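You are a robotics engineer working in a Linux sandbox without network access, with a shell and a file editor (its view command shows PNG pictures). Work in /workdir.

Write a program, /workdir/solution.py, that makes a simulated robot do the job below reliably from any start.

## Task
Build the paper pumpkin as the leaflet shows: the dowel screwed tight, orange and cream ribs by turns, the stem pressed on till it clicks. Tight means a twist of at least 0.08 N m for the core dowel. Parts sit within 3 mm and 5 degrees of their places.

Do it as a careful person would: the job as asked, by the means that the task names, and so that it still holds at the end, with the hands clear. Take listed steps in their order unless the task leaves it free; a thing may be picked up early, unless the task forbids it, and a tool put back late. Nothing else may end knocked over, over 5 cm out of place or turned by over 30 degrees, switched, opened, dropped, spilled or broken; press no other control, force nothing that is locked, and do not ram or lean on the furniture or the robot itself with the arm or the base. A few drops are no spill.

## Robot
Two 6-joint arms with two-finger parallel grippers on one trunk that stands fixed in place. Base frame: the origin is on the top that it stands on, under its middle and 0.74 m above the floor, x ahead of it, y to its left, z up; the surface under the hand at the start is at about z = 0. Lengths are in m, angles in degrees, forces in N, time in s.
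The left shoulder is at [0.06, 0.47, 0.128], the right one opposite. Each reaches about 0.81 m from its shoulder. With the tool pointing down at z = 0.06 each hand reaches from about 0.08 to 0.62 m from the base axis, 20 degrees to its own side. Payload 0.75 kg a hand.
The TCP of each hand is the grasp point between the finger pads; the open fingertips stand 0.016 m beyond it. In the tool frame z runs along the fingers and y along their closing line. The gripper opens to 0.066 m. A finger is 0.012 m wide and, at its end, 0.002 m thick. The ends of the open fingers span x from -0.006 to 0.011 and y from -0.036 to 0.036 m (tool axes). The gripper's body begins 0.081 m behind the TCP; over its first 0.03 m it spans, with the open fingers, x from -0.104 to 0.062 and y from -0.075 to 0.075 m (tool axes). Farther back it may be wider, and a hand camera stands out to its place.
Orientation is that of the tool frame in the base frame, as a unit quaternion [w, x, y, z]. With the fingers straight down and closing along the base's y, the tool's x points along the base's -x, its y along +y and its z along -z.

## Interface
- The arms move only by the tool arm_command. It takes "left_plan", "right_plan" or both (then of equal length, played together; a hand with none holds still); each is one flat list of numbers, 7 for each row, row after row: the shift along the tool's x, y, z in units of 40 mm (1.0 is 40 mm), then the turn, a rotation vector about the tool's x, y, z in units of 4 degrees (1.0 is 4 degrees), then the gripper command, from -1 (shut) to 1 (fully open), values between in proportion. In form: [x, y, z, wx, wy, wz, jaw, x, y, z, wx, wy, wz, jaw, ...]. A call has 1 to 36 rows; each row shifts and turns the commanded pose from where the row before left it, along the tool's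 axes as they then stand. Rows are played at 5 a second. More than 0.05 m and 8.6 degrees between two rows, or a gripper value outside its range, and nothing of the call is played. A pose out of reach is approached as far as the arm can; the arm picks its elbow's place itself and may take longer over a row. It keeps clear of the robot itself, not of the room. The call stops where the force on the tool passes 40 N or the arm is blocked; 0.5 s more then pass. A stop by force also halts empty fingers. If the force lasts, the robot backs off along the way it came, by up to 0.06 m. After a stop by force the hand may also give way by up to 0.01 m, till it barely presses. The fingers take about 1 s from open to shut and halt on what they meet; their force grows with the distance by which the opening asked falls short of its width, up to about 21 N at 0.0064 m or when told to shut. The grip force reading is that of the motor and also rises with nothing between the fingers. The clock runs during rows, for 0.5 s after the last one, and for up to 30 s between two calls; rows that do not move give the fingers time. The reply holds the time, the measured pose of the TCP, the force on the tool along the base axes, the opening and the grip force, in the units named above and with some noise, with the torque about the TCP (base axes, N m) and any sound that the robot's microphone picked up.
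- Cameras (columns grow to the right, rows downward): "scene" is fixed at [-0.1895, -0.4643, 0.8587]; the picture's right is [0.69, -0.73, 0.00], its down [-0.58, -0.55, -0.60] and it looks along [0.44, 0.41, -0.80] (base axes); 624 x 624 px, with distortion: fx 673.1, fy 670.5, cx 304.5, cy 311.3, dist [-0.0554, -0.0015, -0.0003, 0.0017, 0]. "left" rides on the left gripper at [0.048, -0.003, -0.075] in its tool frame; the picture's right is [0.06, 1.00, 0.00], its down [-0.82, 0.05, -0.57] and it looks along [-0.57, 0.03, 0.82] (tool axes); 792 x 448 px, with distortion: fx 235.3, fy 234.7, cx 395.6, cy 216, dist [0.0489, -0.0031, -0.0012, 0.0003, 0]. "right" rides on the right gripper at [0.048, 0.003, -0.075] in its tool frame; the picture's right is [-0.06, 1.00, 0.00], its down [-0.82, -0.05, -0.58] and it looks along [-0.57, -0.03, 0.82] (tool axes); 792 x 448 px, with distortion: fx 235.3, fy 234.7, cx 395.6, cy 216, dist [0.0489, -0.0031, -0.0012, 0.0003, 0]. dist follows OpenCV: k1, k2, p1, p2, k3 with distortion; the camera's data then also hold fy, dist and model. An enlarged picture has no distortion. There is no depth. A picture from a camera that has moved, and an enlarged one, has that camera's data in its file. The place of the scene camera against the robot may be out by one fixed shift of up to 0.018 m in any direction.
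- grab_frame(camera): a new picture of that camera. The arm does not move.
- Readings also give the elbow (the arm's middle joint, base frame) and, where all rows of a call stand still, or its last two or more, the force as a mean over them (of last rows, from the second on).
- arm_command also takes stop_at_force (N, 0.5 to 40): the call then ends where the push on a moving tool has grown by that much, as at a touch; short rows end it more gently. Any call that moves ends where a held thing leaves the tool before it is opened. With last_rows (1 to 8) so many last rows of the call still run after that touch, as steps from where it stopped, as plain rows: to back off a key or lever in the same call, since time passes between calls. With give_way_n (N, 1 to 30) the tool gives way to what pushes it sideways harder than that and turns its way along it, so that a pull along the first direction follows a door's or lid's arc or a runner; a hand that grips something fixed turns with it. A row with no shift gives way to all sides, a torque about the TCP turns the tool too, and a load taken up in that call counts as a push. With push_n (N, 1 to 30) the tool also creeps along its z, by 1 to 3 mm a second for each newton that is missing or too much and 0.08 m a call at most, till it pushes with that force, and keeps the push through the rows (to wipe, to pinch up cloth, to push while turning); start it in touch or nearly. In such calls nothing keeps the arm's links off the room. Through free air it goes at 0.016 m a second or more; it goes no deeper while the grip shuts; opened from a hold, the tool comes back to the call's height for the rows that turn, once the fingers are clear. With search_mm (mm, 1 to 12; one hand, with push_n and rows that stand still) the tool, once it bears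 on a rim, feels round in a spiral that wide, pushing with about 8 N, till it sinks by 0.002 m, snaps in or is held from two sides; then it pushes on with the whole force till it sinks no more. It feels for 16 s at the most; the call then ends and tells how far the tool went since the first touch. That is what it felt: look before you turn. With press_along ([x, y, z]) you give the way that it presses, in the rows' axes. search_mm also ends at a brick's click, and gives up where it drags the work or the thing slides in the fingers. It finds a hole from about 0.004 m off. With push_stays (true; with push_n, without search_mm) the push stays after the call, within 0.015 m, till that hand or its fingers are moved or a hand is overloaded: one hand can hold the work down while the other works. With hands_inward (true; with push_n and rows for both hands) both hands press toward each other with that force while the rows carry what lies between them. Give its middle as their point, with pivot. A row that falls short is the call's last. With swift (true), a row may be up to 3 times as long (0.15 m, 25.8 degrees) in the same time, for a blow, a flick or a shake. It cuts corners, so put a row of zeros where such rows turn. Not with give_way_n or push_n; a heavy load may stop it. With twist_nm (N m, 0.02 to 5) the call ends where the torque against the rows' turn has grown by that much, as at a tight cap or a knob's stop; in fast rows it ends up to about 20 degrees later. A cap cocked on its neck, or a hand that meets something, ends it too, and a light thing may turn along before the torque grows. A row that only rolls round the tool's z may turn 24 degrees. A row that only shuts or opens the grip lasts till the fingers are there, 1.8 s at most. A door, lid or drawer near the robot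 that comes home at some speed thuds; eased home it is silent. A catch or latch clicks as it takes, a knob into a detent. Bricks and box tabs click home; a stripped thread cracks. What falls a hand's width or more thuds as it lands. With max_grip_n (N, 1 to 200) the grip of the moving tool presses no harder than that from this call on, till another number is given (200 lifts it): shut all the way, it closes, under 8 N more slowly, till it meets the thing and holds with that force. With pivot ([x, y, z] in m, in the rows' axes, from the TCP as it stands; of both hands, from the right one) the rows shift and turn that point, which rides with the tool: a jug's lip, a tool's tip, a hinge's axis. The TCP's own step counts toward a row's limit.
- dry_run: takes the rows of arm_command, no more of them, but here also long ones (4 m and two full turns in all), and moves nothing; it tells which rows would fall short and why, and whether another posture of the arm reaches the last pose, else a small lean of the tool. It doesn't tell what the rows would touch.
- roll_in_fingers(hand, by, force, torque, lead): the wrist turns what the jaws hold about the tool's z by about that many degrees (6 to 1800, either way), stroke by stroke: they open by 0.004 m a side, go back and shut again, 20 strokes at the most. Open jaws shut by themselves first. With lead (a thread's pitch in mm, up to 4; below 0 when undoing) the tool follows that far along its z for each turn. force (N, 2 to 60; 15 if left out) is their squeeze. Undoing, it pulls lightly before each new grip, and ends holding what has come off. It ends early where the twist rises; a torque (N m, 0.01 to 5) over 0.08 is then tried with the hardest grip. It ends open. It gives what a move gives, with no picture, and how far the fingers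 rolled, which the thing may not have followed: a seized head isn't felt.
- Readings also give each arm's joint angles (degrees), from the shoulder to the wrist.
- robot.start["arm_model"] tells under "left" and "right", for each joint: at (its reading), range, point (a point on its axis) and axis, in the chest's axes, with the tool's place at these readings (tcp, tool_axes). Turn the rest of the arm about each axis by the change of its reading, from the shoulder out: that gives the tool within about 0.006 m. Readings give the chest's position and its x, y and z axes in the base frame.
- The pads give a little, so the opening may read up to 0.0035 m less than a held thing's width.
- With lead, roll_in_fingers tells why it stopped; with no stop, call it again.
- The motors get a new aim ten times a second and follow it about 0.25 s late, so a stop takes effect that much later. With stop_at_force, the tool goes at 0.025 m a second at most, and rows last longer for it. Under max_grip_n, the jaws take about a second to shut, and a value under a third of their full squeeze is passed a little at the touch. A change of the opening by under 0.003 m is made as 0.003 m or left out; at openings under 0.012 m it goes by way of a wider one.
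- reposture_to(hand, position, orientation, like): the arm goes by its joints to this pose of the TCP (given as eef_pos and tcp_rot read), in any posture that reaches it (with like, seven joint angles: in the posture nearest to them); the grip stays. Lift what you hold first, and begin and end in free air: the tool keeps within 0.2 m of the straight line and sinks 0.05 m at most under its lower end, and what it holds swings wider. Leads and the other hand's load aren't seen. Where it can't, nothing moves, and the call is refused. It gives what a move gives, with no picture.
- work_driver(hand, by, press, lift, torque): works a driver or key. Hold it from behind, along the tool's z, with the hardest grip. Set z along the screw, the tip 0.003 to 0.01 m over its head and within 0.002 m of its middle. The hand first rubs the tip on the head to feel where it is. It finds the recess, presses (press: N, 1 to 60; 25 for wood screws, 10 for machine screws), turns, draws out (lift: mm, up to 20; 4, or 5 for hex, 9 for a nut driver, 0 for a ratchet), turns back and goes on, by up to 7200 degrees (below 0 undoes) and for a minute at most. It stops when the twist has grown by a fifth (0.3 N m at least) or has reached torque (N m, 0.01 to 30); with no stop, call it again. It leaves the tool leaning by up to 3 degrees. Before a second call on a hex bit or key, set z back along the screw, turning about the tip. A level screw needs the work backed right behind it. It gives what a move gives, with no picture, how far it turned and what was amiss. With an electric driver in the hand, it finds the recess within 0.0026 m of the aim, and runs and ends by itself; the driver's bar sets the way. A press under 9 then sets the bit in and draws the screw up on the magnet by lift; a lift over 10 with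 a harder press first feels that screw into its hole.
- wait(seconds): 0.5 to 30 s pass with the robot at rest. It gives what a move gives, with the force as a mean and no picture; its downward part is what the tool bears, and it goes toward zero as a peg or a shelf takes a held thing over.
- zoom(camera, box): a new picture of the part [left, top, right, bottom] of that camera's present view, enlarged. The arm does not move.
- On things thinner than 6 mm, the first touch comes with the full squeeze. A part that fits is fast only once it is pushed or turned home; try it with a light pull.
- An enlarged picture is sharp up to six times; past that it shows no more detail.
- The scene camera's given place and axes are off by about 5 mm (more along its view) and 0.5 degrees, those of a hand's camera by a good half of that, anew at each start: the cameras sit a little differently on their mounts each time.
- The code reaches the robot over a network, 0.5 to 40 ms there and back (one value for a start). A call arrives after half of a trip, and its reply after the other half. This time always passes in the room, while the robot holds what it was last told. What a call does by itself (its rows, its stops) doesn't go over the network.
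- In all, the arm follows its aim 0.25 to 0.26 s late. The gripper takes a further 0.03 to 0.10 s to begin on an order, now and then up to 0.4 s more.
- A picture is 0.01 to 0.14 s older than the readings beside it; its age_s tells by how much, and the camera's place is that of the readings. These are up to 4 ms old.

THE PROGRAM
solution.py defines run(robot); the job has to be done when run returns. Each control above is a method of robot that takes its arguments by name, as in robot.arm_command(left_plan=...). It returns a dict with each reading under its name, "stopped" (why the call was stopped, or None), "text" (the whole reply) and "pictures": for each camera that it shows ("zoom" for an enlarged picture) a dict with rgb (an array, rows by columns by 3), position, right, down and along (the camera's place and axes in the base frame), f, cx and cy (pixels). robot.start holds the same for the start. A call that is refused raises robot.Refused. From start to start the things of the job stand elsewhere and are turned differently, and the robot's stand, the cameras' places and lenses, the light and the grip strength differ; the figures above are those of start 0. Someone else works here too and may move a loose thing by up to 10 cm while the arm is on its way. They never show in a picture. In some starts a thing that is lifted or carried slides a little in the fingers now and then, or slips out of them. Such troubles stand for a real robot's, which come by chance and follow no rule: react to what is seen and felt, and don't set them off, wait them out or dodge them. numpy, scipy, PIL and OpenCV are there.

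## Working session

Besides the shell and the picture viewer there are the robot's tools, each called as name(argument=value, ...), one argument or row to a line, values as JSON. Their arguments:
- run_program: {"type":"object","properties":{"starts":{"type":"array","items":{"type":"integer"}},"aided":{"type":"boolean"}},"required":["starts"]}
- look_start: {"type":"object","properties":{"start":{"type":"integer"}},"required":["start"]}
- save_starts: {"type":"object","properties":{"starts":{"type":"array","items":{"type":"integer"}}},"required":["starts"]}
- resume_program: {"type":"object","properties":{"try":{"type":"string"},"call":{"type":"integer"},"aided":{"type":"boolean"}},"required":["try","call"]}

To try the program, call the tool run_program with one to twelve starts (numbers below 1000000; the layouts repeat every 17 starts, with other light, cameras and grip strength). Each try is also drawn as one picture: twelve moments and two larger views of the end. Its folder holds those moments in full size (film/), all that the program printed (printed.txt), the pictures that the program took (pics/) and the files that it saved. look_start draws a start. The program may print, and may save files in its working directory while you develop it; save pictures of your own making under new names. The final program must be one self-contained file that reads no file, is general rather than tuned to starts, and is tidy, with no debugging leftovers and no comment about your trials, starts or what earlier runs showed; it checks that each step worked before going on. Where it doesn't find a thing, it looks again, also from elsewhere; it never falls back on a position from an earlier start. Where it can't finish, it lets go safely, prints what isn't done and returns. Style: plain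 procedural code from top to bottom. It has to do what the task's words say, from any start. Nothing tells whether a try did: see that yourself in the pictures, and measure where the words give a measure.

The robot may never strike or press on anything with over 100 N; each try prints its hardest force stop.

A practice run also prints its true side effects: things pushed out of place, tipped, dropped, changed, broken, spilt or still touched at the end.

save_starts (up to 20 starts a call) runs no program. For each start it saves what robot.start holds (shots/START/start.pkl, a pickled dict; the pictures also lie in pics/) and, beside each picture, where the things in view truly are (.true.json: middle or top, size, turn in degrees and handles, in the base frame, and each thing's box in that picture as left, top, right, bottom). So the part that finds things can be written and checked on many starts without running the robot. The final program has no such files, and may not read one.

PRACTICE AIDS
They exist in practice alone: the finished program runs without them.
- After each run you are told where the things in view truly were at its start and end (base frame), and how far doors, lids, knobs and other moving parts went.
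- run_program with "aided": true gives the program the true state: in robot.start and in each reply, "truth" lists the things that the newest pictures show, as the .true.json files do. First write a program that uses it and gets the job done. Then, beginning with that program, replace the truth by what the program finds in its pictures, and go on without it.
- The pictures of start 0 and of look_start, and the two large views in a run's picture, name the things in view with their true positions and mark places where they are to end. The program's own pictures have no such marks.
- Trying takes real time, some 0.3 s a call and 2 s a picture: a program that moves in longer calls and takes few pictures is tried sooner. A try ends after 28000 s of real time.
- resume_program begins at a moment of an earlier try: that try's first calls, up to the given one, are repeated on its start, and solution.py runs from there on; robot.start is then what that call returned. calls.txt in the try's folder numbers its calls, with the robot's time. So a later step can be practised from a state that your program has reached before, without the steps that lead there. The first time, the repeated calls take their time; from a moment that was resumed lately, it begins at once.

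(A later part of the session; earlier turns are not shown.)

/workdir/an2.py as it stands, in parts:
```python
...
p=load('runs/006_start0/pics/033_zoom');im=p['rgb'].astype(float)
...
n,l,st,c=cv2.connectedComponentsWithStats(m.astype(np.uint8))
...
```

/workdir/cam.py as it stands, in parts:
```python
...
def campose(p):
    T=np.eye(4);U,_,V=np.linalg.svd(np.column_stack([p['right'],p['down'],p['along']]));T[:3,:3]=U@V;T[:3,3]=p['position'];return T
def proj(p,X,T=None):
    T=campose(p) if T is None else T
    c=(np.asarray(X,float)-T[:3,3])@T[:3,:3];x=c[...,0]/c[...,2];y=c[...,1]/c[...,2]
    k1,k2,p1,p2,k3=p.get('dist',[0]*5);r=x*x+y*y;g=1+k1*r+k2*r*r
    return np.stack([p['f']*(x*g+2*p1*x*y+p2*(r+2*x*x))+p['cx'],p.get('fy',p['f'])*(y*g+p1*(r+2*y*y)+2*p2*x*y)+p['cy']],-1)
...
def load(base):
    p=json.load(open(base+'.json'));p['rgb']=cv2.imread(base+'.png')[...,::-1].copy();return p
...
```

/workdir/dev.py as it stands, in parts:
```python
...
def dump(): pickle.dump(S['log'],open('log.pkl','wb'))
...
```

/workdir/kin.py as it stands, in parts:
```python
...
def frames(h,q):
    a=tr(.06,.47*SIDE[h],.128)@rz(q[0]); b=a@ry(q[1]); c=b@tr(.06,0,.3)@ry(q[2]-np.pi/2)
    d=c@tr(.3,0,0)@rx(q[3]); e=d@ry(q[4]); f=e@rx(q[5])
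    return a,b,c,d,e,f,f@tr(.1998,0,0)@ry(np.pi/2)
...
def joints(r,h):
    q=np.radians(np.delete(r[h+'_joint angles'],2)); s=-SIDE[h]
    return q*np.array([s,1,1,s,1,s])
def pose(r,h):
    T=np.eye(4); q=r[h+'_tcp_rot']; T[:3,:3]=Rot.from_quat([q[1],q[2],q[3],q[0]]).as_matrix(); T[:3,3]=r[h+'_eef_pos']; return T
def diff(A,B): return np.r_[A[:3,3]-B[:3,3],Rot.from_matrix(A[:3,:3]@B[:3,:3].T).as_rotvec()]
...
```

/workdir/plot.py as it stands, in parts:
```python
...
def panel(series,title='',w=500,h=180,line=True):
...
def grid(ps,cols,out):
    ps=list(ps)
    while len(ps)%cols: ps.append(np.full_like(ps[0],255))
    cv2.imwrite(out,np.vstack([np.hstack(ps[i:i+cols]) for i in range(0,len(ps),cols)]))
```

View /workdir/v/a.png

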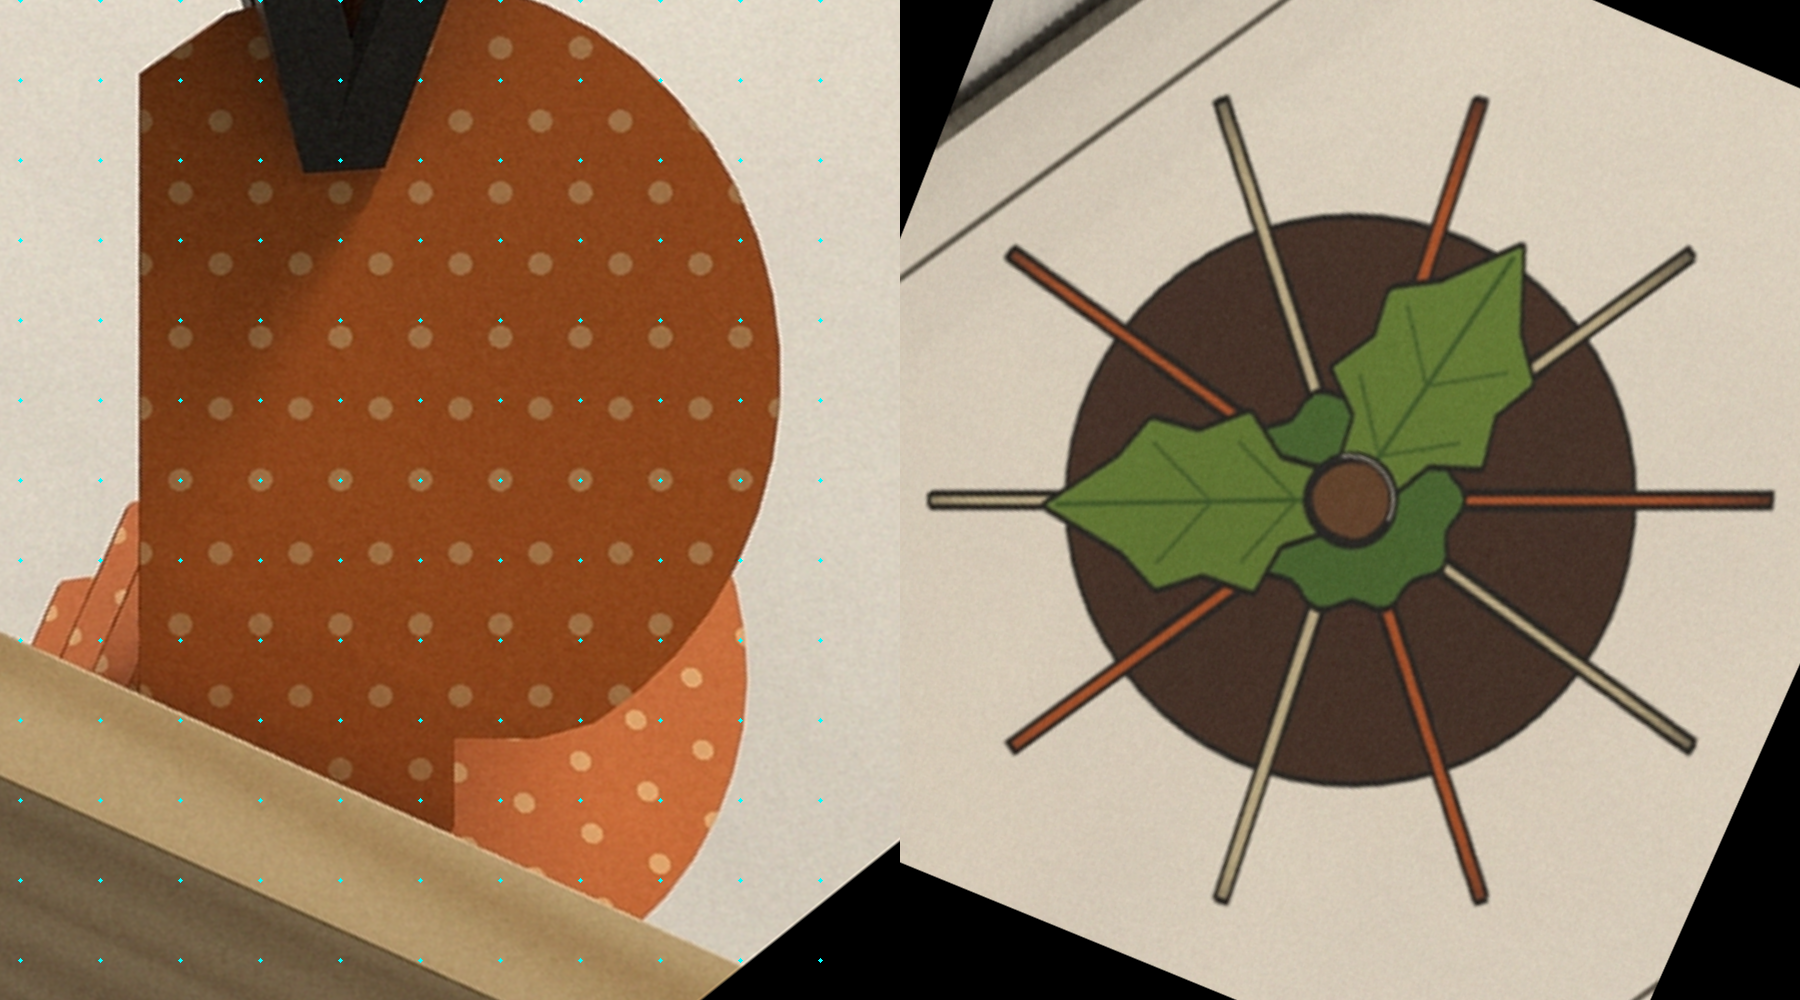

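```bash
cd /workdir; cat >> an2.py <<'E'
M=np.array([[5*s,0,420],[0,-9*s,560],[0,0,1]])@np.linalg.inv(H)
w=cv2.warpPerspective(p['rgb'],M,(900,1000),flags=cv2.INTER_CUBIC).astype(np.float32)
B=cv2.GaussianBlur(w[...,0],(0,0),1.5);out=[]
for a in np.radians(np.arange(-76,130,2)):
    t=np.arange(280,480,.25);x=430+t*np.cos(a);y=440-t*np.sin(a);v=ndi.map_coordinates(B,[y,x],order=1);d=np.gradient(v)*(v>165);i=np.argmax(v>172)
    out.append([13+(x[i]-139.5)*79/640,(818-y[i])*.1326])
out=np.float32(out);print(cv2.approxPolyDP(out[:,None],.1,False)[:,0].round(1).tolist().__repr__()[:10]);print([tuple(round(float(v),1) for v in q) for q in cv2.approxPolyDP(out[:,None],.12,False)[:,0]])
E
python3 an2.py | tail -1
cat > vis.py <<'E'
from kin import *
from cam import *
MM=1e-3
def circle(r,n=48,x=0): a=np.arange(n)*2*np.pi/n;return np.c_[x+r*np.cos(a),r*np.sin(a)]
def edge_rows(a,b,n1,n2,sharp,step):
    L=np.linalg.norm(b-a);n=max(1,round(L/step));t=(np.arange(n)+.5)/n
    return np.c_[(a+t[:,None]*(b-a))*MM,np.tile([*(b-a)/L,*n1,*n2,sharp,L/n*MM],(n,1))]
def prism(poly,z0,z1,step=2.,hole=False,foot=True):
    poly=np.array(poly,float);d=np.roll(poly,-1,0)-poly;N=np.c_[d[:,1],-d[:,0],0*d[:,0]]/np.linalg.norm(d,axis=1)[:,None];up=np.array([0,0,1.]);R=[]
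    for i in range(len(poly)):
        a,b=poly[i],poly[i]+d[i]
        R.append(edge_rows(np.r_[a,z1],np.r_[b,z1],up,up if hole else N[i],1,step))
        if hole:continue
        if foot:R.append(edge_rows(np.r_[b,z0],np.r_[a,z0],-up,N[i],1,step))
        R.append(edge_rows(np.r_[a,z0],np.r_[a,z1],N[i-1],N[i],N[i-1]@N[i]<.7,step))
    return np.vstack(R)
def solid(poly,z0,z1,shrink=.15):
    from scipy.spatial import ConvexHull
    E=ConvexHull(poly).equations
    return np.vstack([np.c_[E[:,:2],0*E[:,0],(E[:,2]+shrink)*MM],[0,0,1,(shrink-z1)*MM],[0,0,-1,(shrink+z0)*MM]])
def moved(T,shape):
    E=shape[0].copy();R=T[:3,:3]
    for i in(0,3,6,9):E[:,i:i+3]=E[:,i:i+3]@R.T
    E[:,:3]+=T[:3,3];return E,[s@np.linalg.inv(T) for s in shape[1]]
def join(*shapes): return np.vstack([s[0] for s in shapes]),[x for s in shapes for x in s[1]]
def block(poly,z0,z1,**k): return prism(poly,z0,z1,**k),[solid(np.array(poly)[::3 if len(poly)>40 else 1],z0,z1)]
def opening(poly,z,step=2.): return prism(poly,z,z,step,hole=True),[]
def hidden(eye,P,solids):
    out=np.zeros(len(P),bool)
    for s in solids:
        a=s[:,:3]@eye+s[:,3];b=P@s[:,:3].T+s[:,3]
        k=np.flatnonzero(~((a>0)&(b>0)).any(1))
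        if not len(k):continue
        b=b[k];t=a/(a-b+1e-12)
        out[k]|=np.where(a>0,t,0).max(1)<np.where(b>0,t,1).min(1)
    return out
def visible(E,eye,solids):
    v=eye-E[:,:3];f1=(v*E[:,6:9]).sum(1)>0;f2=(v*E[:,9:12]).sum(1)>0
    k=np.flatnonzero((f1!=f2)|(f1&(E[:,12]>0)));k=k[~hidden(eye,E[k,:3],solids)]
    return k,(f1[k].astype(int)-f2[k])
def gradients(p):
    if 'gx' not in p:
        g=np.log(cv2.GaussianBlur(p['rgb'].astype(np.float32),(0,0),.7)+40)
        g=g@np.float32([[.33,.33,.33],[1,-1,0],[.5,.5,-1]]).T
        p['gx']=cv2.Scharr(g,-1,1,0,scale=1/32);p['gy']=cv2.Scharr(g,-1,0,1,scale=1/32)
    return p['gx'],p['gy']
def search(p,uv,n,R,K=4):
    gx,gy=gradients(p);t=np.arange(-R-1,R+2,dtype=np.float32);a=0;b=0;n=n.astype(np.float32);nx=n[:,0,None,None];ny=n[:,1,None,None]
    for o in(-1.5,0,1.5):
        x=(uv[:,:1]+n[:,:1]*t-o*n[:,1:]).astype(np.float32);y=(uv[:,1:]+n[:,1:]*t+o*n[:,:1]).astype(np.float32)
        X=cv2.remap(gx,x,y,cv2.INTER_LINEAR);Y=cv2.remap(gy,x,y,cv2.INTER_LINEAR);a=a+X*nx+Y*ny;b=b+Y*nx-X*ny
    a=np.linalg.norm(a,axis=2)/3;b=np.linalg.norm(b,axis=2)/3
    l,m,r=a[:,:-2],a[:,1:-1],a[:,2:];s=np.where((m>l)&(m>=r),m-1.5*b[:,1:-1],0);off=t[1:-1]+.5*(l-r)/np.minimum(l-2*m+r,-1e-9)
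    k=np.argsort(-s,1)[:,:K];return np.take_along_axis(off,k,1),np.take_along_axis(s,k,1)
def samples(p,C,E):
    uv=proj(p,E[:,:3],C);d=proj(p,E[:,:3]+1e-4*E[:,3:6],C)-uv;L=np.linalg.norm(d,axis=1)+1e-12
    return uv,np.c_[d[:,1],-d[:,0]]/L[:,None],L*1e4*E[:,13]
def inview(p,C,P):
    c=(P-C[:3,3])@C[:3,:3];uv=proj(p,P,C);H,W=p['rgb'].shape[:2]
    k=(c[:,2]>.45*np.linalg.norm(c,axis=1))&(uv[:,0]>3)&(uv[:,0]<W-4)&(uv[:,1]>3)&(uv[:,1]<H-4)
    if 'mask' in p: k[k]=p['mask'][uv[k,1].astype(int),uv[k,0].astype(int)]==0
    return k
def dpix(p,C,P,n):
    u=proj(p,P,C);return np.stack([((proj(p,P+1e-5*e,C)-u)*n).sum(1)*1e5 for e in np.eye(3)],1)
def draw(p,C,shape,im=None,col=(0,255,255),z=1):
    im=cv2.resize(np.clip(p['rgb'][...,::-1]*(200/np.percentile(p['rgb'],97)),0,255).astype(np.uint8),None,fx=z,fy=z,interpolation=cv2.INTER_CUBIC) if im is None else im
    E=shape[0][inview(p,C,shape[0][:,:3])];k,_=visible(E,C[:3,3],shape[1])
    for u in (proj(p,E[k,:3],C)+.5)*z-.5: im[int(round(u[1])),int(round(u[0]))]=col
    return im
E
```

```text
[(60.5, -0.2), (62.3, -0.1), (68.9, 1.9), (74.4, 6.2), (79.3, 11.2), (83.3, 16.8), (85.9, 21.2), (89.0, 29.1), (91.1, 37.1), (92.0, 45.3), (92.0, 51.7), (91.2, 58.1), (89.4, 66.0), (86.4, 73.4), (83.4, 79.1), (79.6, 84.3), (74.0, 90.1), (68.8, 94.1), (63.1, 97.3), (57.0, 99.5), (52.1, 100.6), (50.1, 87.2), (45.2, 87.0), (41.3, 108.3), (40.1, 103.5), (38.9, 100.5), (36.9, 101.7), (39.3, 85.8), (37.0, 85.0), (33.7, 83.5), (25.6, 97.0), (24.0, 96.3), (18.3, 92.2)]
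```

```bash
cd /workdir; cat > models.py <<'E'
from vis import *
BODY=[(13,0),(62,0),(68.9,1.9),(74.4,6.2),(79.3,11.2),(83.3,16.8),(85.9,21.2),(89,29.1),(91.1,37.1),(92,45.3),(92,51.7),(91.2,58.1),(89.4,66),(86.4,73.4),(83.4,79.1),(79.6,84.3),(74,90.1),(68.8,94.1),(63.1,97.3),(57,99.5),(51,100.7),(44,101),(37,100.3),(30,98.7),(24,96.3),(13,88.2)]
def rect(x0,x1,y0,y1): return [(x0,y0),(x1,y0),(x1,y1),(x0,y1)]
def rib(body=BODY,t=1.5): return moved(rx(np.pi/2),block(body,-t,t,step=3))
def slot(): return opening([(22.3,-1.),(33,-2.1),(52.7,-2.1),(52.7,2.1),(33,2.1),(22.3,1.)],20)
def plinth(): return join(block(circle(62,120),0,20,step=3),block(circle(2.5,16),20,32),*[moved(rz(k*np.pi/5),slot()) for k in range(10)])
def rack(d=(-115,115,-110,110),**k): return join(block(rect(*d),0,18,step=4),*[moved(tr(0,.043*i,.018),rib(**k)) for i in range(-2,3)])
def dowel(): return join(block(circle(9,32),0,101),block(circle(4,24),101,129))
def coarse(p,C,shape,R=26):
    E=shape[0][inview({k:v for k,v in p.items() if k!='mask'},C,shape[0][:,:3])];k,_=visible(E,C[:3,3],shape[1]);E=E[k];gx,gy=gradients(p);best=[]
    maps=[]
    for a in np.arange(12)*np.pi/12:
        m=np.clip(np.linalg.norm(gx*np.cos(a)+gy*np.sin(a),axis=2)-1.5*np.linalg.norm(gy*np.cos(a)-gx*np.sin(a),axis=2),0,.05)*(p['mask']==0)
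        maps.append(np.pad(cv2.GaussianBlur(m,(0,0),1.5),R+60))
    for roll in np.radians([-4,-2,0,2,4]):
        C2=C@rz(roll);uv,n,w=samples(p,C2,E);b=np.round(np.arctan2(n[:,1],n[:,0])/(np.pi/12)).astype(int)%12;sc=0
        for (u,v),i,x in zip(np.round(uv).astype(int)+60,b,w): sc=sc+maps[i][v:v+2*R+1,u:u+2*R+1]*min(x,5)
        j,i=np.unravel_index(sc.argmax(),sc.shape);best.append((sc.max(),C2@ry(-(i-R)/p['f']/1.15)@rx((j-R)/p['f']/1.2)))
    return max(best,key=lambda a:a[0])[1]
def refine(p,C,shape,Rs=(10,6,4,3,2)):
    for R in Rs:
        k0=np.flatnonzero(inview(p,C,shape[0][:,:3]));k,_=visible(shape[0][k0],C[:3,3],shape[1]);k=k0[k];E=shape[0][k];uv,n,L=samples(p,C,E);off,s=search(p,uv,n,R)
        for sig in(R/2,R/3,R/4,R/5):
            d=((proj(p,E[:,:3],C)-uv)*n).sum(1);r=off-d[:,None];w=np.clip(s-.004,0,.05)/.05/(1+(r/sig)**2)**2;j=w.argmax(1);a=np.arange(len(j));r=r[a,j];w=w[a,j]*np.minimum(L,4)/4
            g=dpix(p,C,E[:,:3],n);J=-np.c_[g,np.cross(E[:,:3]-C[:3,3],g)];H=J.T@(J*w[:,None]);x=np.linalg.solve(H+np.diag([1e5]*3+[1e3]*3)*sig**2,J.T@(w*r))
            C=tr(*(C[:3,3]+x[:3]))@rv(x[3:])@tr(*-C[:3,3])@C
    return C,dict(k=k,uv=uv+n*off[a,j][:,None],n=n,w=w,r=r,H=H,q=(w>.05).mean())
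E
cat > an3.py <<'E'
from models import *
import glob,pickle,sys
from plot import grid
run=sys.argv[1];PL={'2':tr(.3,-.072,0)@rz(np.radians(-87)),'3':tr(.28,-.028,0)@rz(np.radians(-66))}[run[-1]]
log=pickle.load(open(run+'/log.pkl','rb'));files=sorted(glob.glob(run+'/pics/*.png'))[3:]
V=[]
for name,a,r in log:
    if 'time' in r:last=r
    if 'pic' in r:V.append((a['camera'],last,files[r['pic']-1][:-4]))
RL=tr(.323,.2105,0)@rz(-np.pi/2);RR=tr(.323,-.3005,0)@rz(-np.pi/2)
def scene(dl=(-115,110,-110,110),dr=(-115,110,-110,110)):
    ribs=join(*[moved(tr(0,.043*i,.018),rib()) for i in range(-2,3)])
    return join(moved(PL,plinth()),moved(RL,ribs),moved(RR@tr(-.105,0,0),ribs),moved(RL,block(rect(*dl),0,18,step=4)),moved(RR,block(rect(*dr),0,18,step=4)),moved(RL@tr(-.06,.045,.004),dowel()))
if __name__=='__main__':
    mask={h:cv2.dilate((np.percentile([cv2.imread(f+'.png')[...,2] for c,_,f in V[:] if c==h][:36],80,axis=0)<float(sys.argv[2])).astype(np.uint8),np.ones((9,9))) for h in SIDE}
    for m in mask.values(): m[240:,:250]=1;m[240:,540:]=1
    sh=scene();out=[];ims=[]
    for h,r,f in V[::int(sys.argv[3])]:
        p=load(f);p['mask']=mask[h];C0=campose(p);C,m=max([refine(p,c,sh) for c in(coarse(p,C0,sh),C0)],key=lambda a:a[1]['q']);out.append((h,r,f,C0,C,m));print(f[-9:],diff(C,C0)*1e3,round(m['q'],2),len(m['k']))
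        ims.append(draw(p,C,sh,z=2)[:560,250:1300])
    grid(ims[:6],2,'v/a.png')
E
time python3 an3.py runs/005_start2 50 17
```

```text
/005_left [  2.32  -5.63   0.54  59.67 -13.22 -23.31] 0.76 1012
/046_left [  0.77  -0.6    7.6   60.72 -22.08 -29.97] 0.62 2452
/085_left [ 10.06   2.04  -4.    19.45  -6.74 -98.84] 0.12 2043
140_right [   0.98    6.49   -2.67 -100.43  -80.89   85.28] 0.52 1725
179_right [  3.12   5.55   2.61 -94.46 -71.26  34.76] 0.15 1005
220_right [   0.94   -3.75   -0.18  -25.63 -116.86   41.16] 0.14 1224
real	0m6.110s
user	0m5.707s
sys	0m0.498s
```

View /workdir/v/a.png

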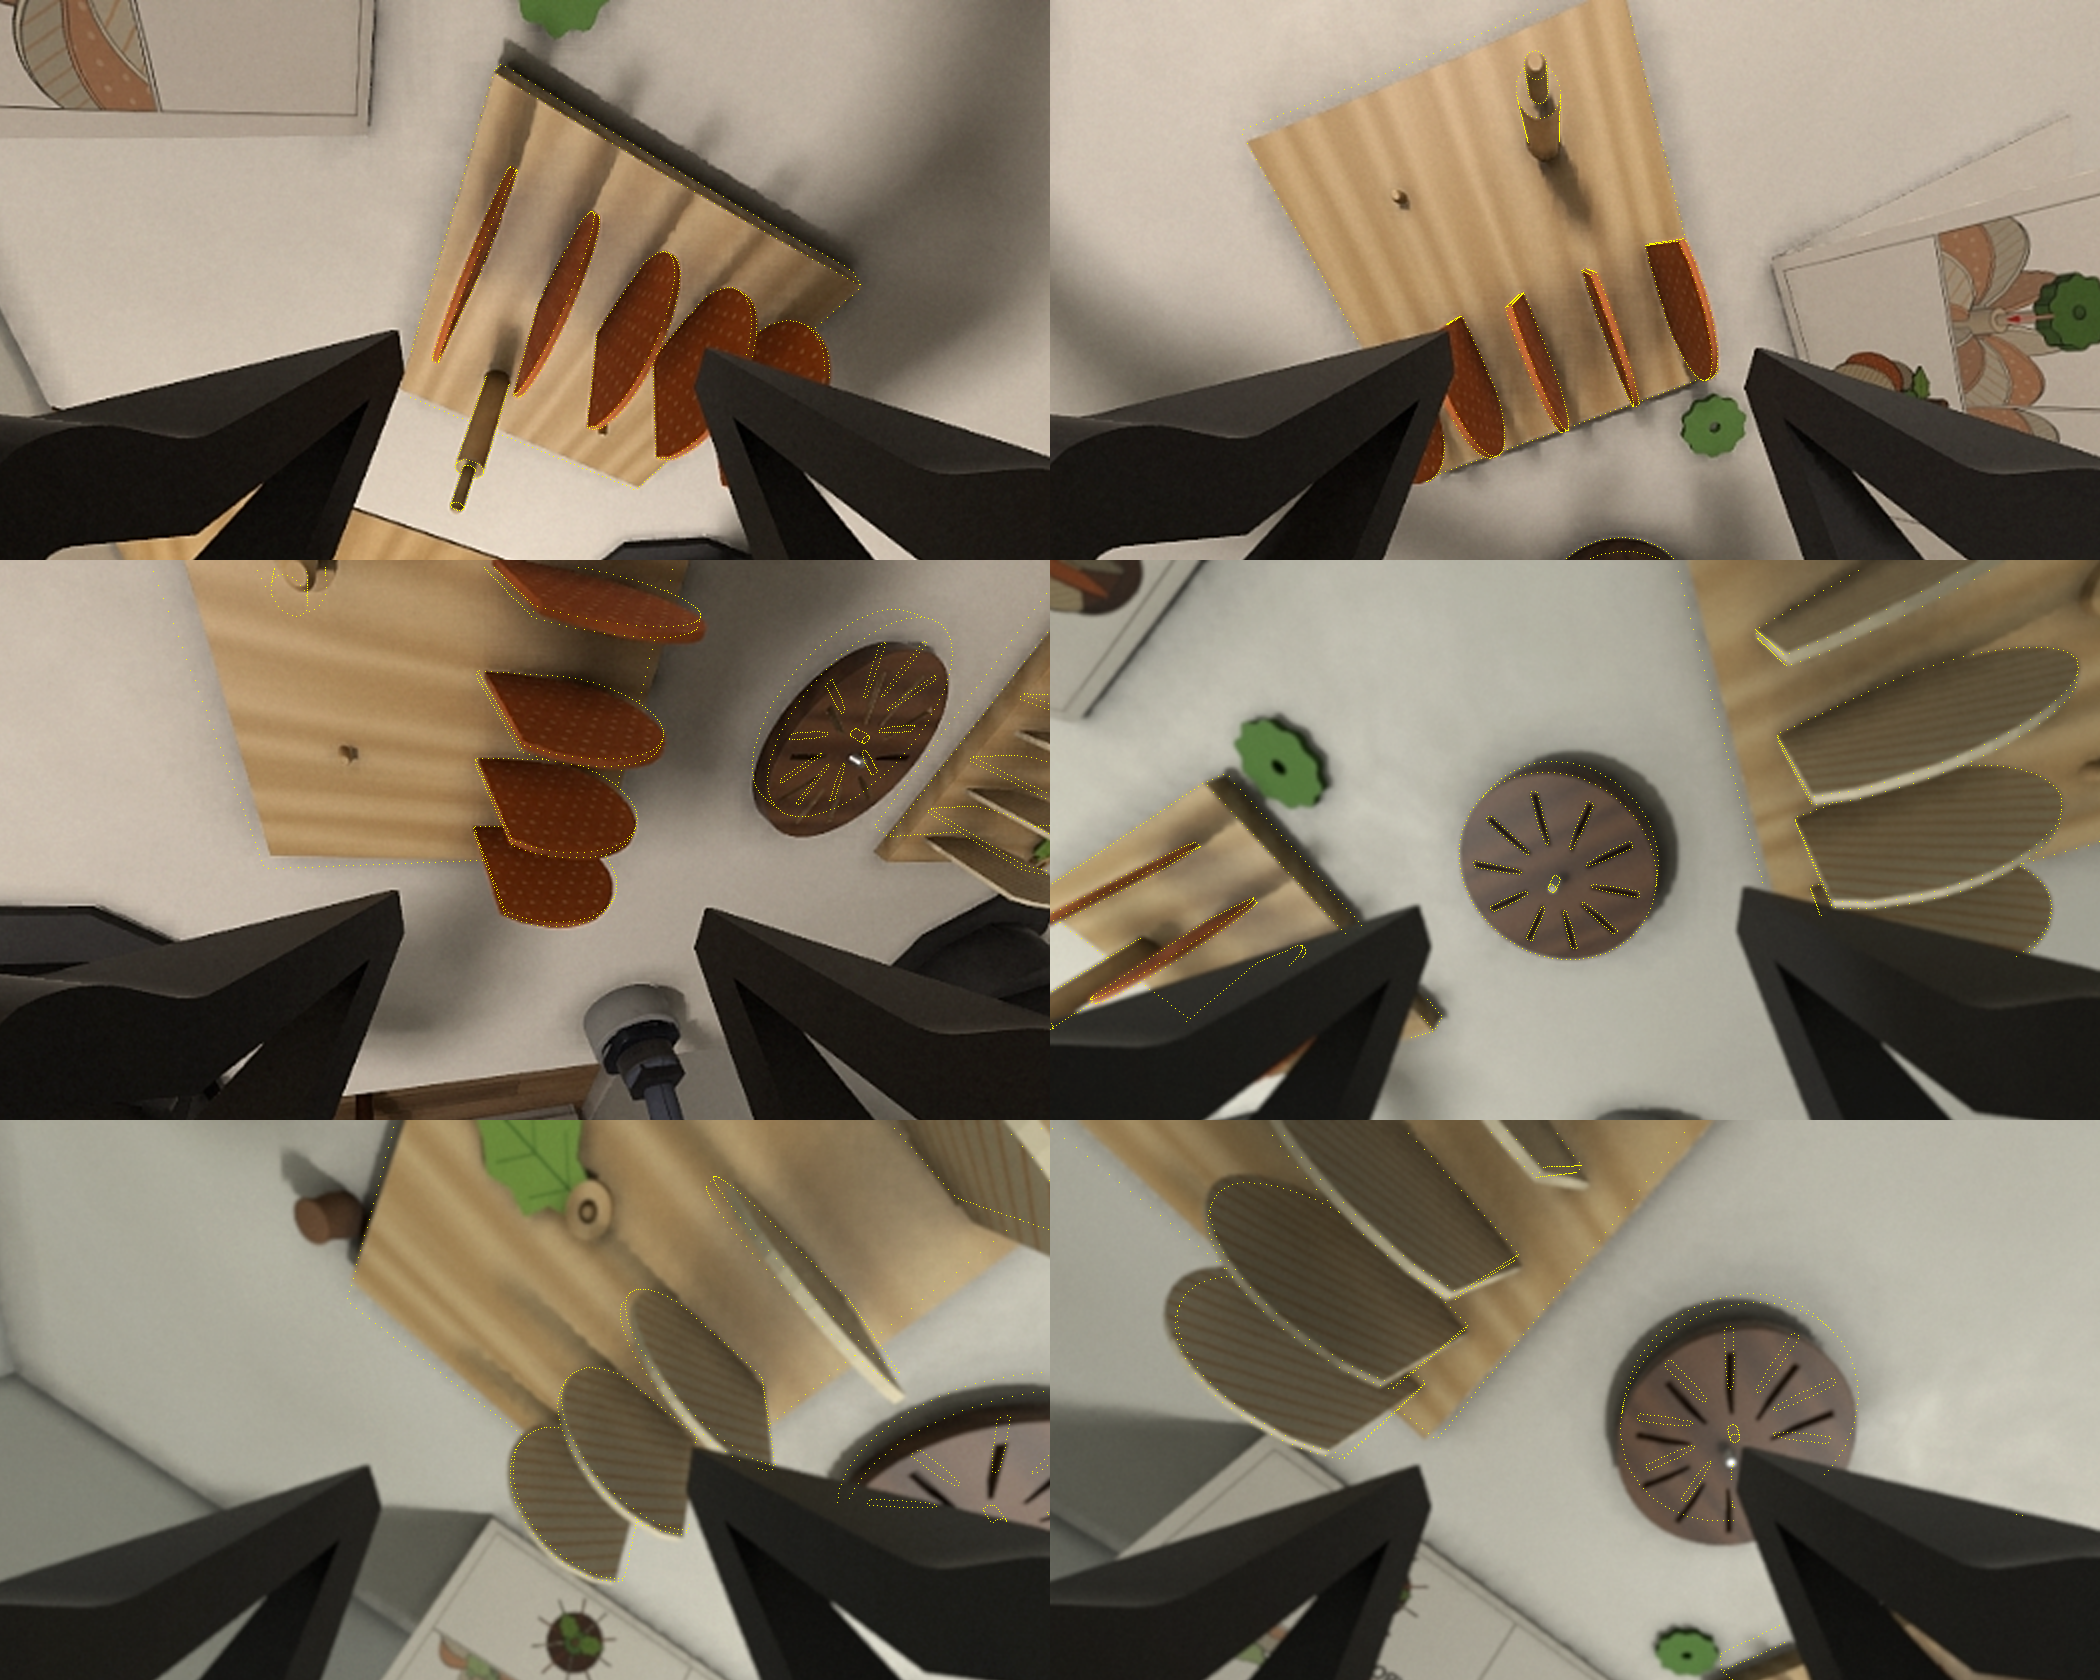

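```bash
cd /workdir; sed -i 's/(-115,110,-110,110)/(-110,110,-110,110)/g; /^if __name__/,$d' an3.py; cat > an4.py <<'E'
import os;os.environ['OPENBLAS_NUM_THREADS']='1'
from an3 import *
cv2.setNumThreads(1)
from scipy.optimize import least_squares
mask={}
for h in SIDE:
    g=np.percentile([cv2.imread(f+'.png')[...,2] for c,_,f in V if c==h][:36],80,axis=0).astype(np.uint8)
    m=cv2.dilate((g<np.median(g[:100])*.5).astype(np.uint8),np.ones((9,9)));m[240:,:250]=1;m[240:,540:]=1;mask[h]=m
sh=scene();thin=(sh[0][::3]*np.r_[np.ones(13),3],sh[1]);out=[];rng=np.random.default_rng(0)
def feat(h,r):
    T=pose(r,h);q=joints(r,h);c,s=np.cos(q[5]),np.sin(q[5]);b=np.r_[1,.3*(q[:5]-[-.9*SIDE[h],.2,1.2,0,1.7])];return np.r_[b,c*b,s*b]
for h in SIDE:
    W=[v for v in V if v[0]==h];res=[None]*len(W)
    for it in range(3):
        good=[x for x in res if x and x[5]['q']>.5]
        if good:
            A=np.array([feat(h,x[1]) for x in good]);Y=np.array([diff(np.linalg.inv(x[3])@x[4],np.eye(4)) for x in good]);B=np.linalg.solve(A.T@A+.05*np.eye(18),A.T@Y)
        for i,(_,r,f) in enumerate(W):
            p=load(f);p['mask']=mask[h];C0=campose(p);T=pose(r,h)
            if it==0:
                c=coarse(p,C0,thin,36);c2=c.copy();c2[:3,3]=T[:3,3]+c[:3,:3]@C0[:3,:3].T@(C0[:3,3]-T[:3,3]);st=[c,coarse(p,c2,thin)]
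            else:
                y=feat(h,r)@B;c=C0@tr(*y[:3])@rv(y[3:]);st=[c,coarse(p,c,thin,14),res[i][4]]
            C,m=max([refine(p,c,thin) for c in st],key=lambda a:a[1]['w'].sum())
            if it==2:C,m=refine(p,C,sh,(3,2,2))
            res[i]=(h,r,f,C0,C,m)
        print(h,it,np.sort([x[5]['q'] for x in res])[::4])
    out+=res
pickle.dump((out,mask),open(run+'/fit.pkl','wb'))
E
python3 an4.py runs/005_start2 > v/l2 & python3 an4.py runs/005_start3; wait; cat v/l2
cat > an5.py <<'E'
from models import *
from plot import *
import pickle
ps=[]
for run in('runs/005_start2','runs/005_start3'):
  out,_=pickle.load(open(run+'/fit.pkl','rb'))
  for h in SIDE:
    X=[x for x in out if x[0]==h and x[5]['q']>.5];D=[]
    for _,r,f,C0,C,m in X:
        T=pose(r,h);q=joints(r,h);e=diff(C@np.linalg.inv(C0)@T,T);R=rz(q[0])[:3,:3];D.append(np.r_[np.degrees(q),e[:3]@R*1e3,np.degrees(e[3:]@R)])
    D=np.array(D);print(run,h);print(D[-12:,6:].T)
    ps+=[panel([(D[:,5],D[:,6+i]) for i in range(3)],'tcp err (arm frame) vs q5',line=False,h=230),panel([(D[:,5],D[:,9+i]) for i in range(3)],'rot err vs q5',line=False,h=230),panel([(D[:,1],D[:,9+i]) for i in range(3)],'rot err vs q1',line=False,h=230)]
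grid(ps,3,'v/a.png')
E
python3 an5.py
```

```text
left 0 [0.3  0.72 0.74 0.77 0.79 0.79 0.8  0.8  0.81 0.82 0.83 0.85]
left 1 [0.69 0.73 0.74 0.78 0.79 0.79 0.8  0.8  0.81 0.82 0.83 0.85]
left 2 [0.57 0.63 0.65 0.69 0.71 0.72 0.73 0.73 0.74 0.75 0.77 0.78]
right 0 [0.16 0.67 0.71 0.72 0.73 0.73 0.75 0.77 0.78 0.79 0.81 0.82]
right 1 [0.67 0.69 0.72 0.72 0.73 0.74 0.76 0.77 0.78 0.79 0.81 0.82]
right 2 [0.55 0.58 0.59 0.6  0.61 0.64 0.67 0.68 0.7  0.72 0.76 0.77]
left 0 [0.71 0.74 0.76 0.77 0.79 0.8  0.81 0.84 0.85 0.85 0.85 0.88]
left 1 [0.71 0.74 0.76 0.77 0.79 0.8  0.81 0.84 0.85 0.85 0.85 0.88]
left 2 [0.62 0.66 0.69 0.71 0.72 0.75 0.76 0.79 0.8  0.81 0.81 0.83]
right 0 [0.29 0.59 0.6  0.61 0.62 0.63 0.64 0.65 0.67 0.69 0.7  0.76]
right 1 [0.58 0.59 0.62 0.63 0.63 0.63 0.65 0.66 0.69 0.7  0.73 0.76]
right 2 [0.44 0.49 0.52 0.53 0.53 0.53 0.54 0.56 0.58 0.59 0.64 0.67]
runs/005_start2 left
[[-2.44 -2.32 -2.31 -2.62 -2.39 -2.46 -2.27 -2.45 -2.24 -2.65 -2.39 -2.38]
 [ 2.1   2.25  1.96  1.91  1.95  1.99  2.05  2.1   2.14  2.02  2.1   2.17]
 [ 2.15  2.07  2.29  2.    2.18  2.13  2.29  2.29  2.33  2.25  2.28  2.31]
 [ 3.42  3.43  3.36  3.44  3.4   3.46  3.42  3.43  3.41  3.42  3.41  3.41]
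 [ 1.91  1.88  1.89  1.89  1.89  1.86  1.9   1.9   1.89  1.89  1.91  1.9 ]
 [-2.36 -2.35 -2.45 -2.31 -2.37 -2.33 -2.32 -2.35 -2.33 -2.34 -2.33 -2.33]]
runs/005_start2 right
[[ 4.64  4.02  4.05  4.22  4.33  3.89  4.04  4.06  4.08  3.87  4.05  4.01]
 [-7.92 -4.75 -4.72 -4.49 -4.77 -4.52 -4.57 -4.74 -4.64 -4.79 -4.74 -4.81]
 [-3.46 -3.46 -3.19 -3.21 -3.39 -3.22 -3.14 -3.18 -3.28 -3.49 -3.49 -3.2 ]
 [-7.86 -7.87 -7.89 -7.79 -7.85 -7.91 -7.87 -7.84 -7.88 -7.88 -7.87 -7.86]
 [ 1.34  0.17  0.18  0.25  0.17  0.16  0.19  0.2   0.16  0.16  0.14  0.18]
 [ 5.88  5.28  5.3   5.59  5.26  5.32  5.16  5.2   5.3   5.3   5.3   5.29]]
runs/005_start3 left
[[-8.69 -8.72 -8.4  -8.55 -8.64 -8.74 -8.54 -8.53 -8.74 -8.79 -8.59 -8.52]
 [ 5.06  5.14  5.17  5.34  5.02  5.08  5.44  5.28  5.17  5.15  5.31  5.1 ]
 [ 6.65  6.55  6.8   6.79  6.52  6.52  6.48  6.47  6.48  6.6   6.59  6.31]
 [-1.08 -1.07 -1.01 -1.09 -1.05 -1.11 -1.07 -1.09 -1.08 -1.08 -1.07 -1.08]
 [ 2.28  2.29  2.3   2.3   2.27  2.28  2.28  2.29  2.29  2.29  2.28  2.27]
 [ 2.87  2.84  2.91  2.87  2.84  2.82  2.87  2.83  2.85  2.85  2.86  2.84]]
runs/005_start3 right
[[ 2.06  1.98  2.2   2.03  2.24  1.99  1.98  1.94  2.03  1.69  2.15  1.9 ]
 [-0.93 -0.92 -0.94 -0.99 -1.12 -1.09 -0.96 -1.07 -1.   -1.1  -1.11 -1.03]
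 [-0.56 -0.34 -0.77 -0.65 -0.41 -0.45 -0.57 -0.38 -0.45 -0.52 -0.48 -0.49]
 [-2.74 -2.74 -2.56 -2.78 -2.75 -2.81 -2.77 -2.75 -2.74 -2.78 -2.75 -2.76]
 [-0.52 -0.48 -0.51 -0.53 -0.5  -0.52 -0.54 -0.5  -0.53 -0.52 -0.53 -0.51]
 [ 7.75  7.76  7.84  7.75  7.73  7.73  7.73  7.73  7.77  7.76  7.78  7.76]]
```

View /workdir/v/a.png

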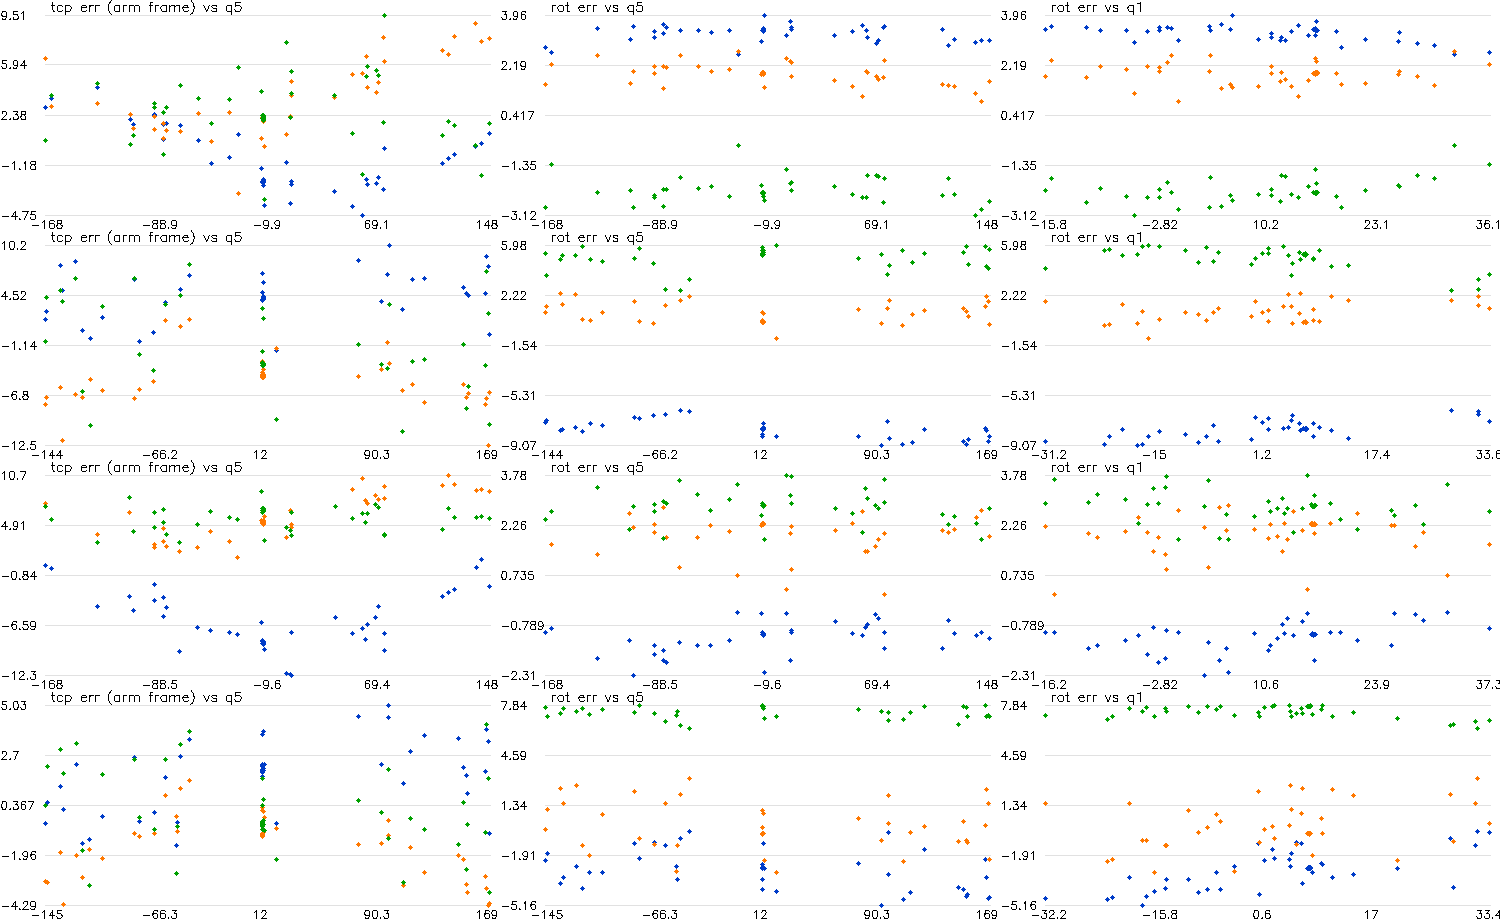

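```bash
cd /workdir; cat > an6.py <<'E'
import os;os.environ['OPENBLAS_NUM_THREADS']='1'
from models import *
from plot import *
import pickle
from scipy.optimize import least_squares
def X6(x): return tr(*x[:3])@rv(x[3:])
def grav(h,q):
    F=frames(h,q);ms=[(1,.8,[.02,0,.2]),(2,.3,[.1,0,0]),(3,.4,[-.05,0,0]),(4,.15,[.05,0,0]),(5,.6,[.06,0,.02])];t=np.zeros(6)
    for k,m,c in ms:
        c=(F[k]@[*c,1])[:3]
        for i,a in enumerate((2,1,1,0,1,0)):
            if i<=k:t[i]+=np.cross(c-F[i][:3,3],[0,0,-9.8*m])@F[i][:3,a]
    return t
G={'mount':6,'off':6,'wrot':3,'wpos':3,'sag':4,'base':3,'arot':3,'offr':5,'sagr':4,'gain':6}
def unpack(x,names):
    P={k:np.zeros(n) for k,n in G.items()};i=0
    for k in names:P[k]=x[i:i+G[k]];i+=G[k]
    return P
def model(h,q,g,P):
    q2=q+P['off']+np.r_[0,P['sag'],0]*g+P['gain']*q;T=rv(P['base'])@fk(h,q2)
    if P['offr'].any() or P['sagr'].any():T[:3,:3]=(rv(P['base'])@fk(h,q2+np.insert(P['offr'],1,0)+np.r_[0,P['sagr'],0]*g))[:3,:3]
    T[:3,:3]=(rv(P['wrot'])@rz(q[0])@rv(P['arot'])@rz(-q[0])@T)[:3,:3];T[:3,3]+=P['wpos'];return T@X6(P['mount'])
data=[]
for run in('runs/005_start2','runs/005_start3'):
  out,_=pickle.load(open(run+'/fit.pkl','rb'))
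  for h in SIDE:
    X=[x for x in out if x[0]==h and x[5]['q']>.4][:37]
    Ms=[np.linalg.inv(pose(x[1],h))@x[3] for x in X];M=tr(*np.mean([m[:3,3] for m in Ms],0));M[:3,:3]=Rot.from_matrix([m[:3,:3] for m in Ms]).mean().as_matrix()
    print(M[:3,3]*1e3,np.degrees(Rot.from_matrix(M[:3,:3]).as_rotvec()),np.std([diff(m,M) for m in Ms],0)*1e3)
    D=[]
    for _,r,f,C0,C,m in X:
        q=ik(h,C0@np.linalg.inv(M),joints(r,h));D.append((q,grav(h,q),C@np.linalg.inv(M)))
    data.append((h,D))
import sys
for names in [a.split(',') for a in sys.argv[1:]]:
  print(names)
  for h,D in data:
    f=lambda x:np.array([diff(T,model(h,q,g,P))*[1e3,1e3,1e3,300,300,300] for P in [unpack(x,names)] for q,g,T in D])
    s=least_squares(lambda x:np.r_[f(x).ravel(),x*1],np.zeros(sum(G[k] for k in names))+1e-6,loss='soft_l1',f_scale=.5,max_nfev=20)
    print('  res',np.median(abs(f(s.x)),0)*1.48*[1,1,1,.19,.19,.19],*[f'{k}{(unpack(s.x,names)[k]*1e3).round(1)}' for k in names if names==sys.argv[-1].split(',')])
E
python3 an6.py mount,off mount,off,wpos,base mount,wrot,wpos mount,off,wrot mount,off,offr mount,off,arot mount,off,wrot,wpos,sag
```

```text
[ 47.72  -2.76 -75.32] [-28.1  -26.48  83.61] [0.67 0.65 0.26 1.73 1.79 0.83]
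[ 47.67   2.79 -75.85] [-26.89 -28.49  90.2 ] [0.36 0.34 0.17 1.35 1.67 1.02]
[ 47.54  -3.   -75.32] [-28.1  -26.44  83.59] [0.55 0.41 0.22 1.04 1.06 0.74]
[ 47.63   2.88 -75.69] [-26.87 -28.54  90.18] [0.27 0.27 0.15 1.05 0.98 0.79]
['mount', 'off']
  res [1.46 1.49 0.99 0.23 0.09 0.21]
  res [2.05 1.78 1.33 0.59 0.59 0.21]
  res [1.75 0.93 0.6  0.15 0.26 0.14]
  res [0.92 1.03 0.64 0.22 0.17 0.08]
['mount', 'off', 'wpos', 'base']
  res [0.3  0.8  0.43 0.18 0.11 0.18]
  res [0.74 0.99 1.76 0.37 0.41 0.16]
  res [0.23 0.23 0.27 0.04 0.07 0.08]
  res [1.22 0.88 0.77 0.29 0.29 0.46]
['mount', 'wrot', 'wpos']
  res [1.03 0.81 2.45 0.16 0.48 0.43]
  res [3.14 3.01 7.6  1.43 1.56 0.69]
  res [0.94 1.03 1.45 0.27 0.19 0.43]
  res [1.05 1.27 2.22 0.6  0.39 0.29]
['mount', 'off', 'wrot']
  res [0.46 0.69 0.81 0.08 0.1  0.1 ]
  res [1.83 0.95 2.69 0.35 0.58 0.31]
  res [1.03 1.2  0.69 0.15 0.21 0.07]
  res [1.05 0.82 0.61 0.41 0.38 0.23]
['mount', 'off', 'offr']
  res [0.59 0.54 0.65 0.04 0.06 0.04]
  res [1.79 1.16 3.68 0.37 0.23 0.64]
  res [1.19 1.08 0.58 0.05 0.07 0.07]
  res [0.84 0.99 0.72 0.25 0.16 0.06]
['mount', 'off', 'arot']
  res [0.43 0.72 0.88 0.05 0.06 0.08]
  res [1.98 1.04 3.04 0.31 0.22 0.29]
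  res [1.05 1.25 0.62 0.07 0.07 0.06]
  res [1.1  0.88 0.58 0.53 0.55 0.25]
['mount', 'off', 'wrot', 'wpos', 'sag']
  res [0.45 0.25 0.37 0.07 0.06 0.09] mount[ 2.7 -2.2 -3.2 -3.4 -0.2 11. ] off[-12.6   7.4   0.3  43.   25.   11. ] wrot[10.3 -8.5 -7.2] wpos[ 3.3 -2.1  1.4] sag[-0.1 -1.  -0.7 -1.1]
  res [0.9  1.18 1.55 0.52 0.53 0.29] mount[  0.8   2.8  -1.5  -0.1 -16.  -19.3] off[ 26.1   7.4  -0.8 -89.4   9.9 -19.3] wrot[-38.5 -36.4  21. ] wpos[ 1.4  5.1 -3. ] sag[-0.4 -1.   0.8 -0.7]
  res [0.25 0.26 0.25 0.04 0.07 0.07] mount[  3.3  -0.6  -5.3  -1.9   3.9 -23.3] off[  4.9   0.3  23.1 -20.3  35.7 -23.3] wrot[-0.8 -0.5 -1.3] wpos[8.2 2.9 0.5] sag[-0.3 -6.2  1.   4.3]
  res [0.47 0.74 0.58 0.27 0.35 0.15] mount[ -0.2   1.8  -2.4   0.   -6.8 -46.3] off[ 10.9  -4.1   0.8 -33.3  -5.  -46.3] wrot[-12.5 -12.7  26.5] wpos[ 1.3  2.5 -1.4] sag[ 0.1  1.8  0.7 -1.2]
```

```bash
cd /workdir; cat > an7.py <<'E'
import os;os.environ['OPENBLAS_NUM_THREADS']='1'
from models import *
from plot import *
import pickle
ps=[]
for run in('runs/005_start2','runs/005_start3'):
  out,_=pickle.load(open(run+'/fit.pkl','rb'))
  for h in SIDE:
    X=[x for x in out if x[0]==h and x[5]['q']>.4][:37];q=np.array([joints(x[1],h) for x in X])
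    a=np.array([(np.linalg.inv(pose(x[1],h))@x[3])[:3,3] for x in X])*1e3;a-=a.mean(0)
    b=np.array([(np.linalg.inv(fk(h,joints(x[1],h)))@x[3])[:3,3] for x in X])*1e3;b-=b.mean(0)
    c=np.array([diff(pose(x[1],h),fk(h,joints(x[1],h)))[:3] for x in X])*1e3
    ps+=[panel([(q[:,5],v[:,i]) for i in range(3)],t,line=False,h=200) for v,t in((a,'cam in eef'),(b,'cam in fk'),(c,'eef-fk'))]
grid(ps,3,'v/a.png')
E
python3 an7.py
```

```text
(no output)
```

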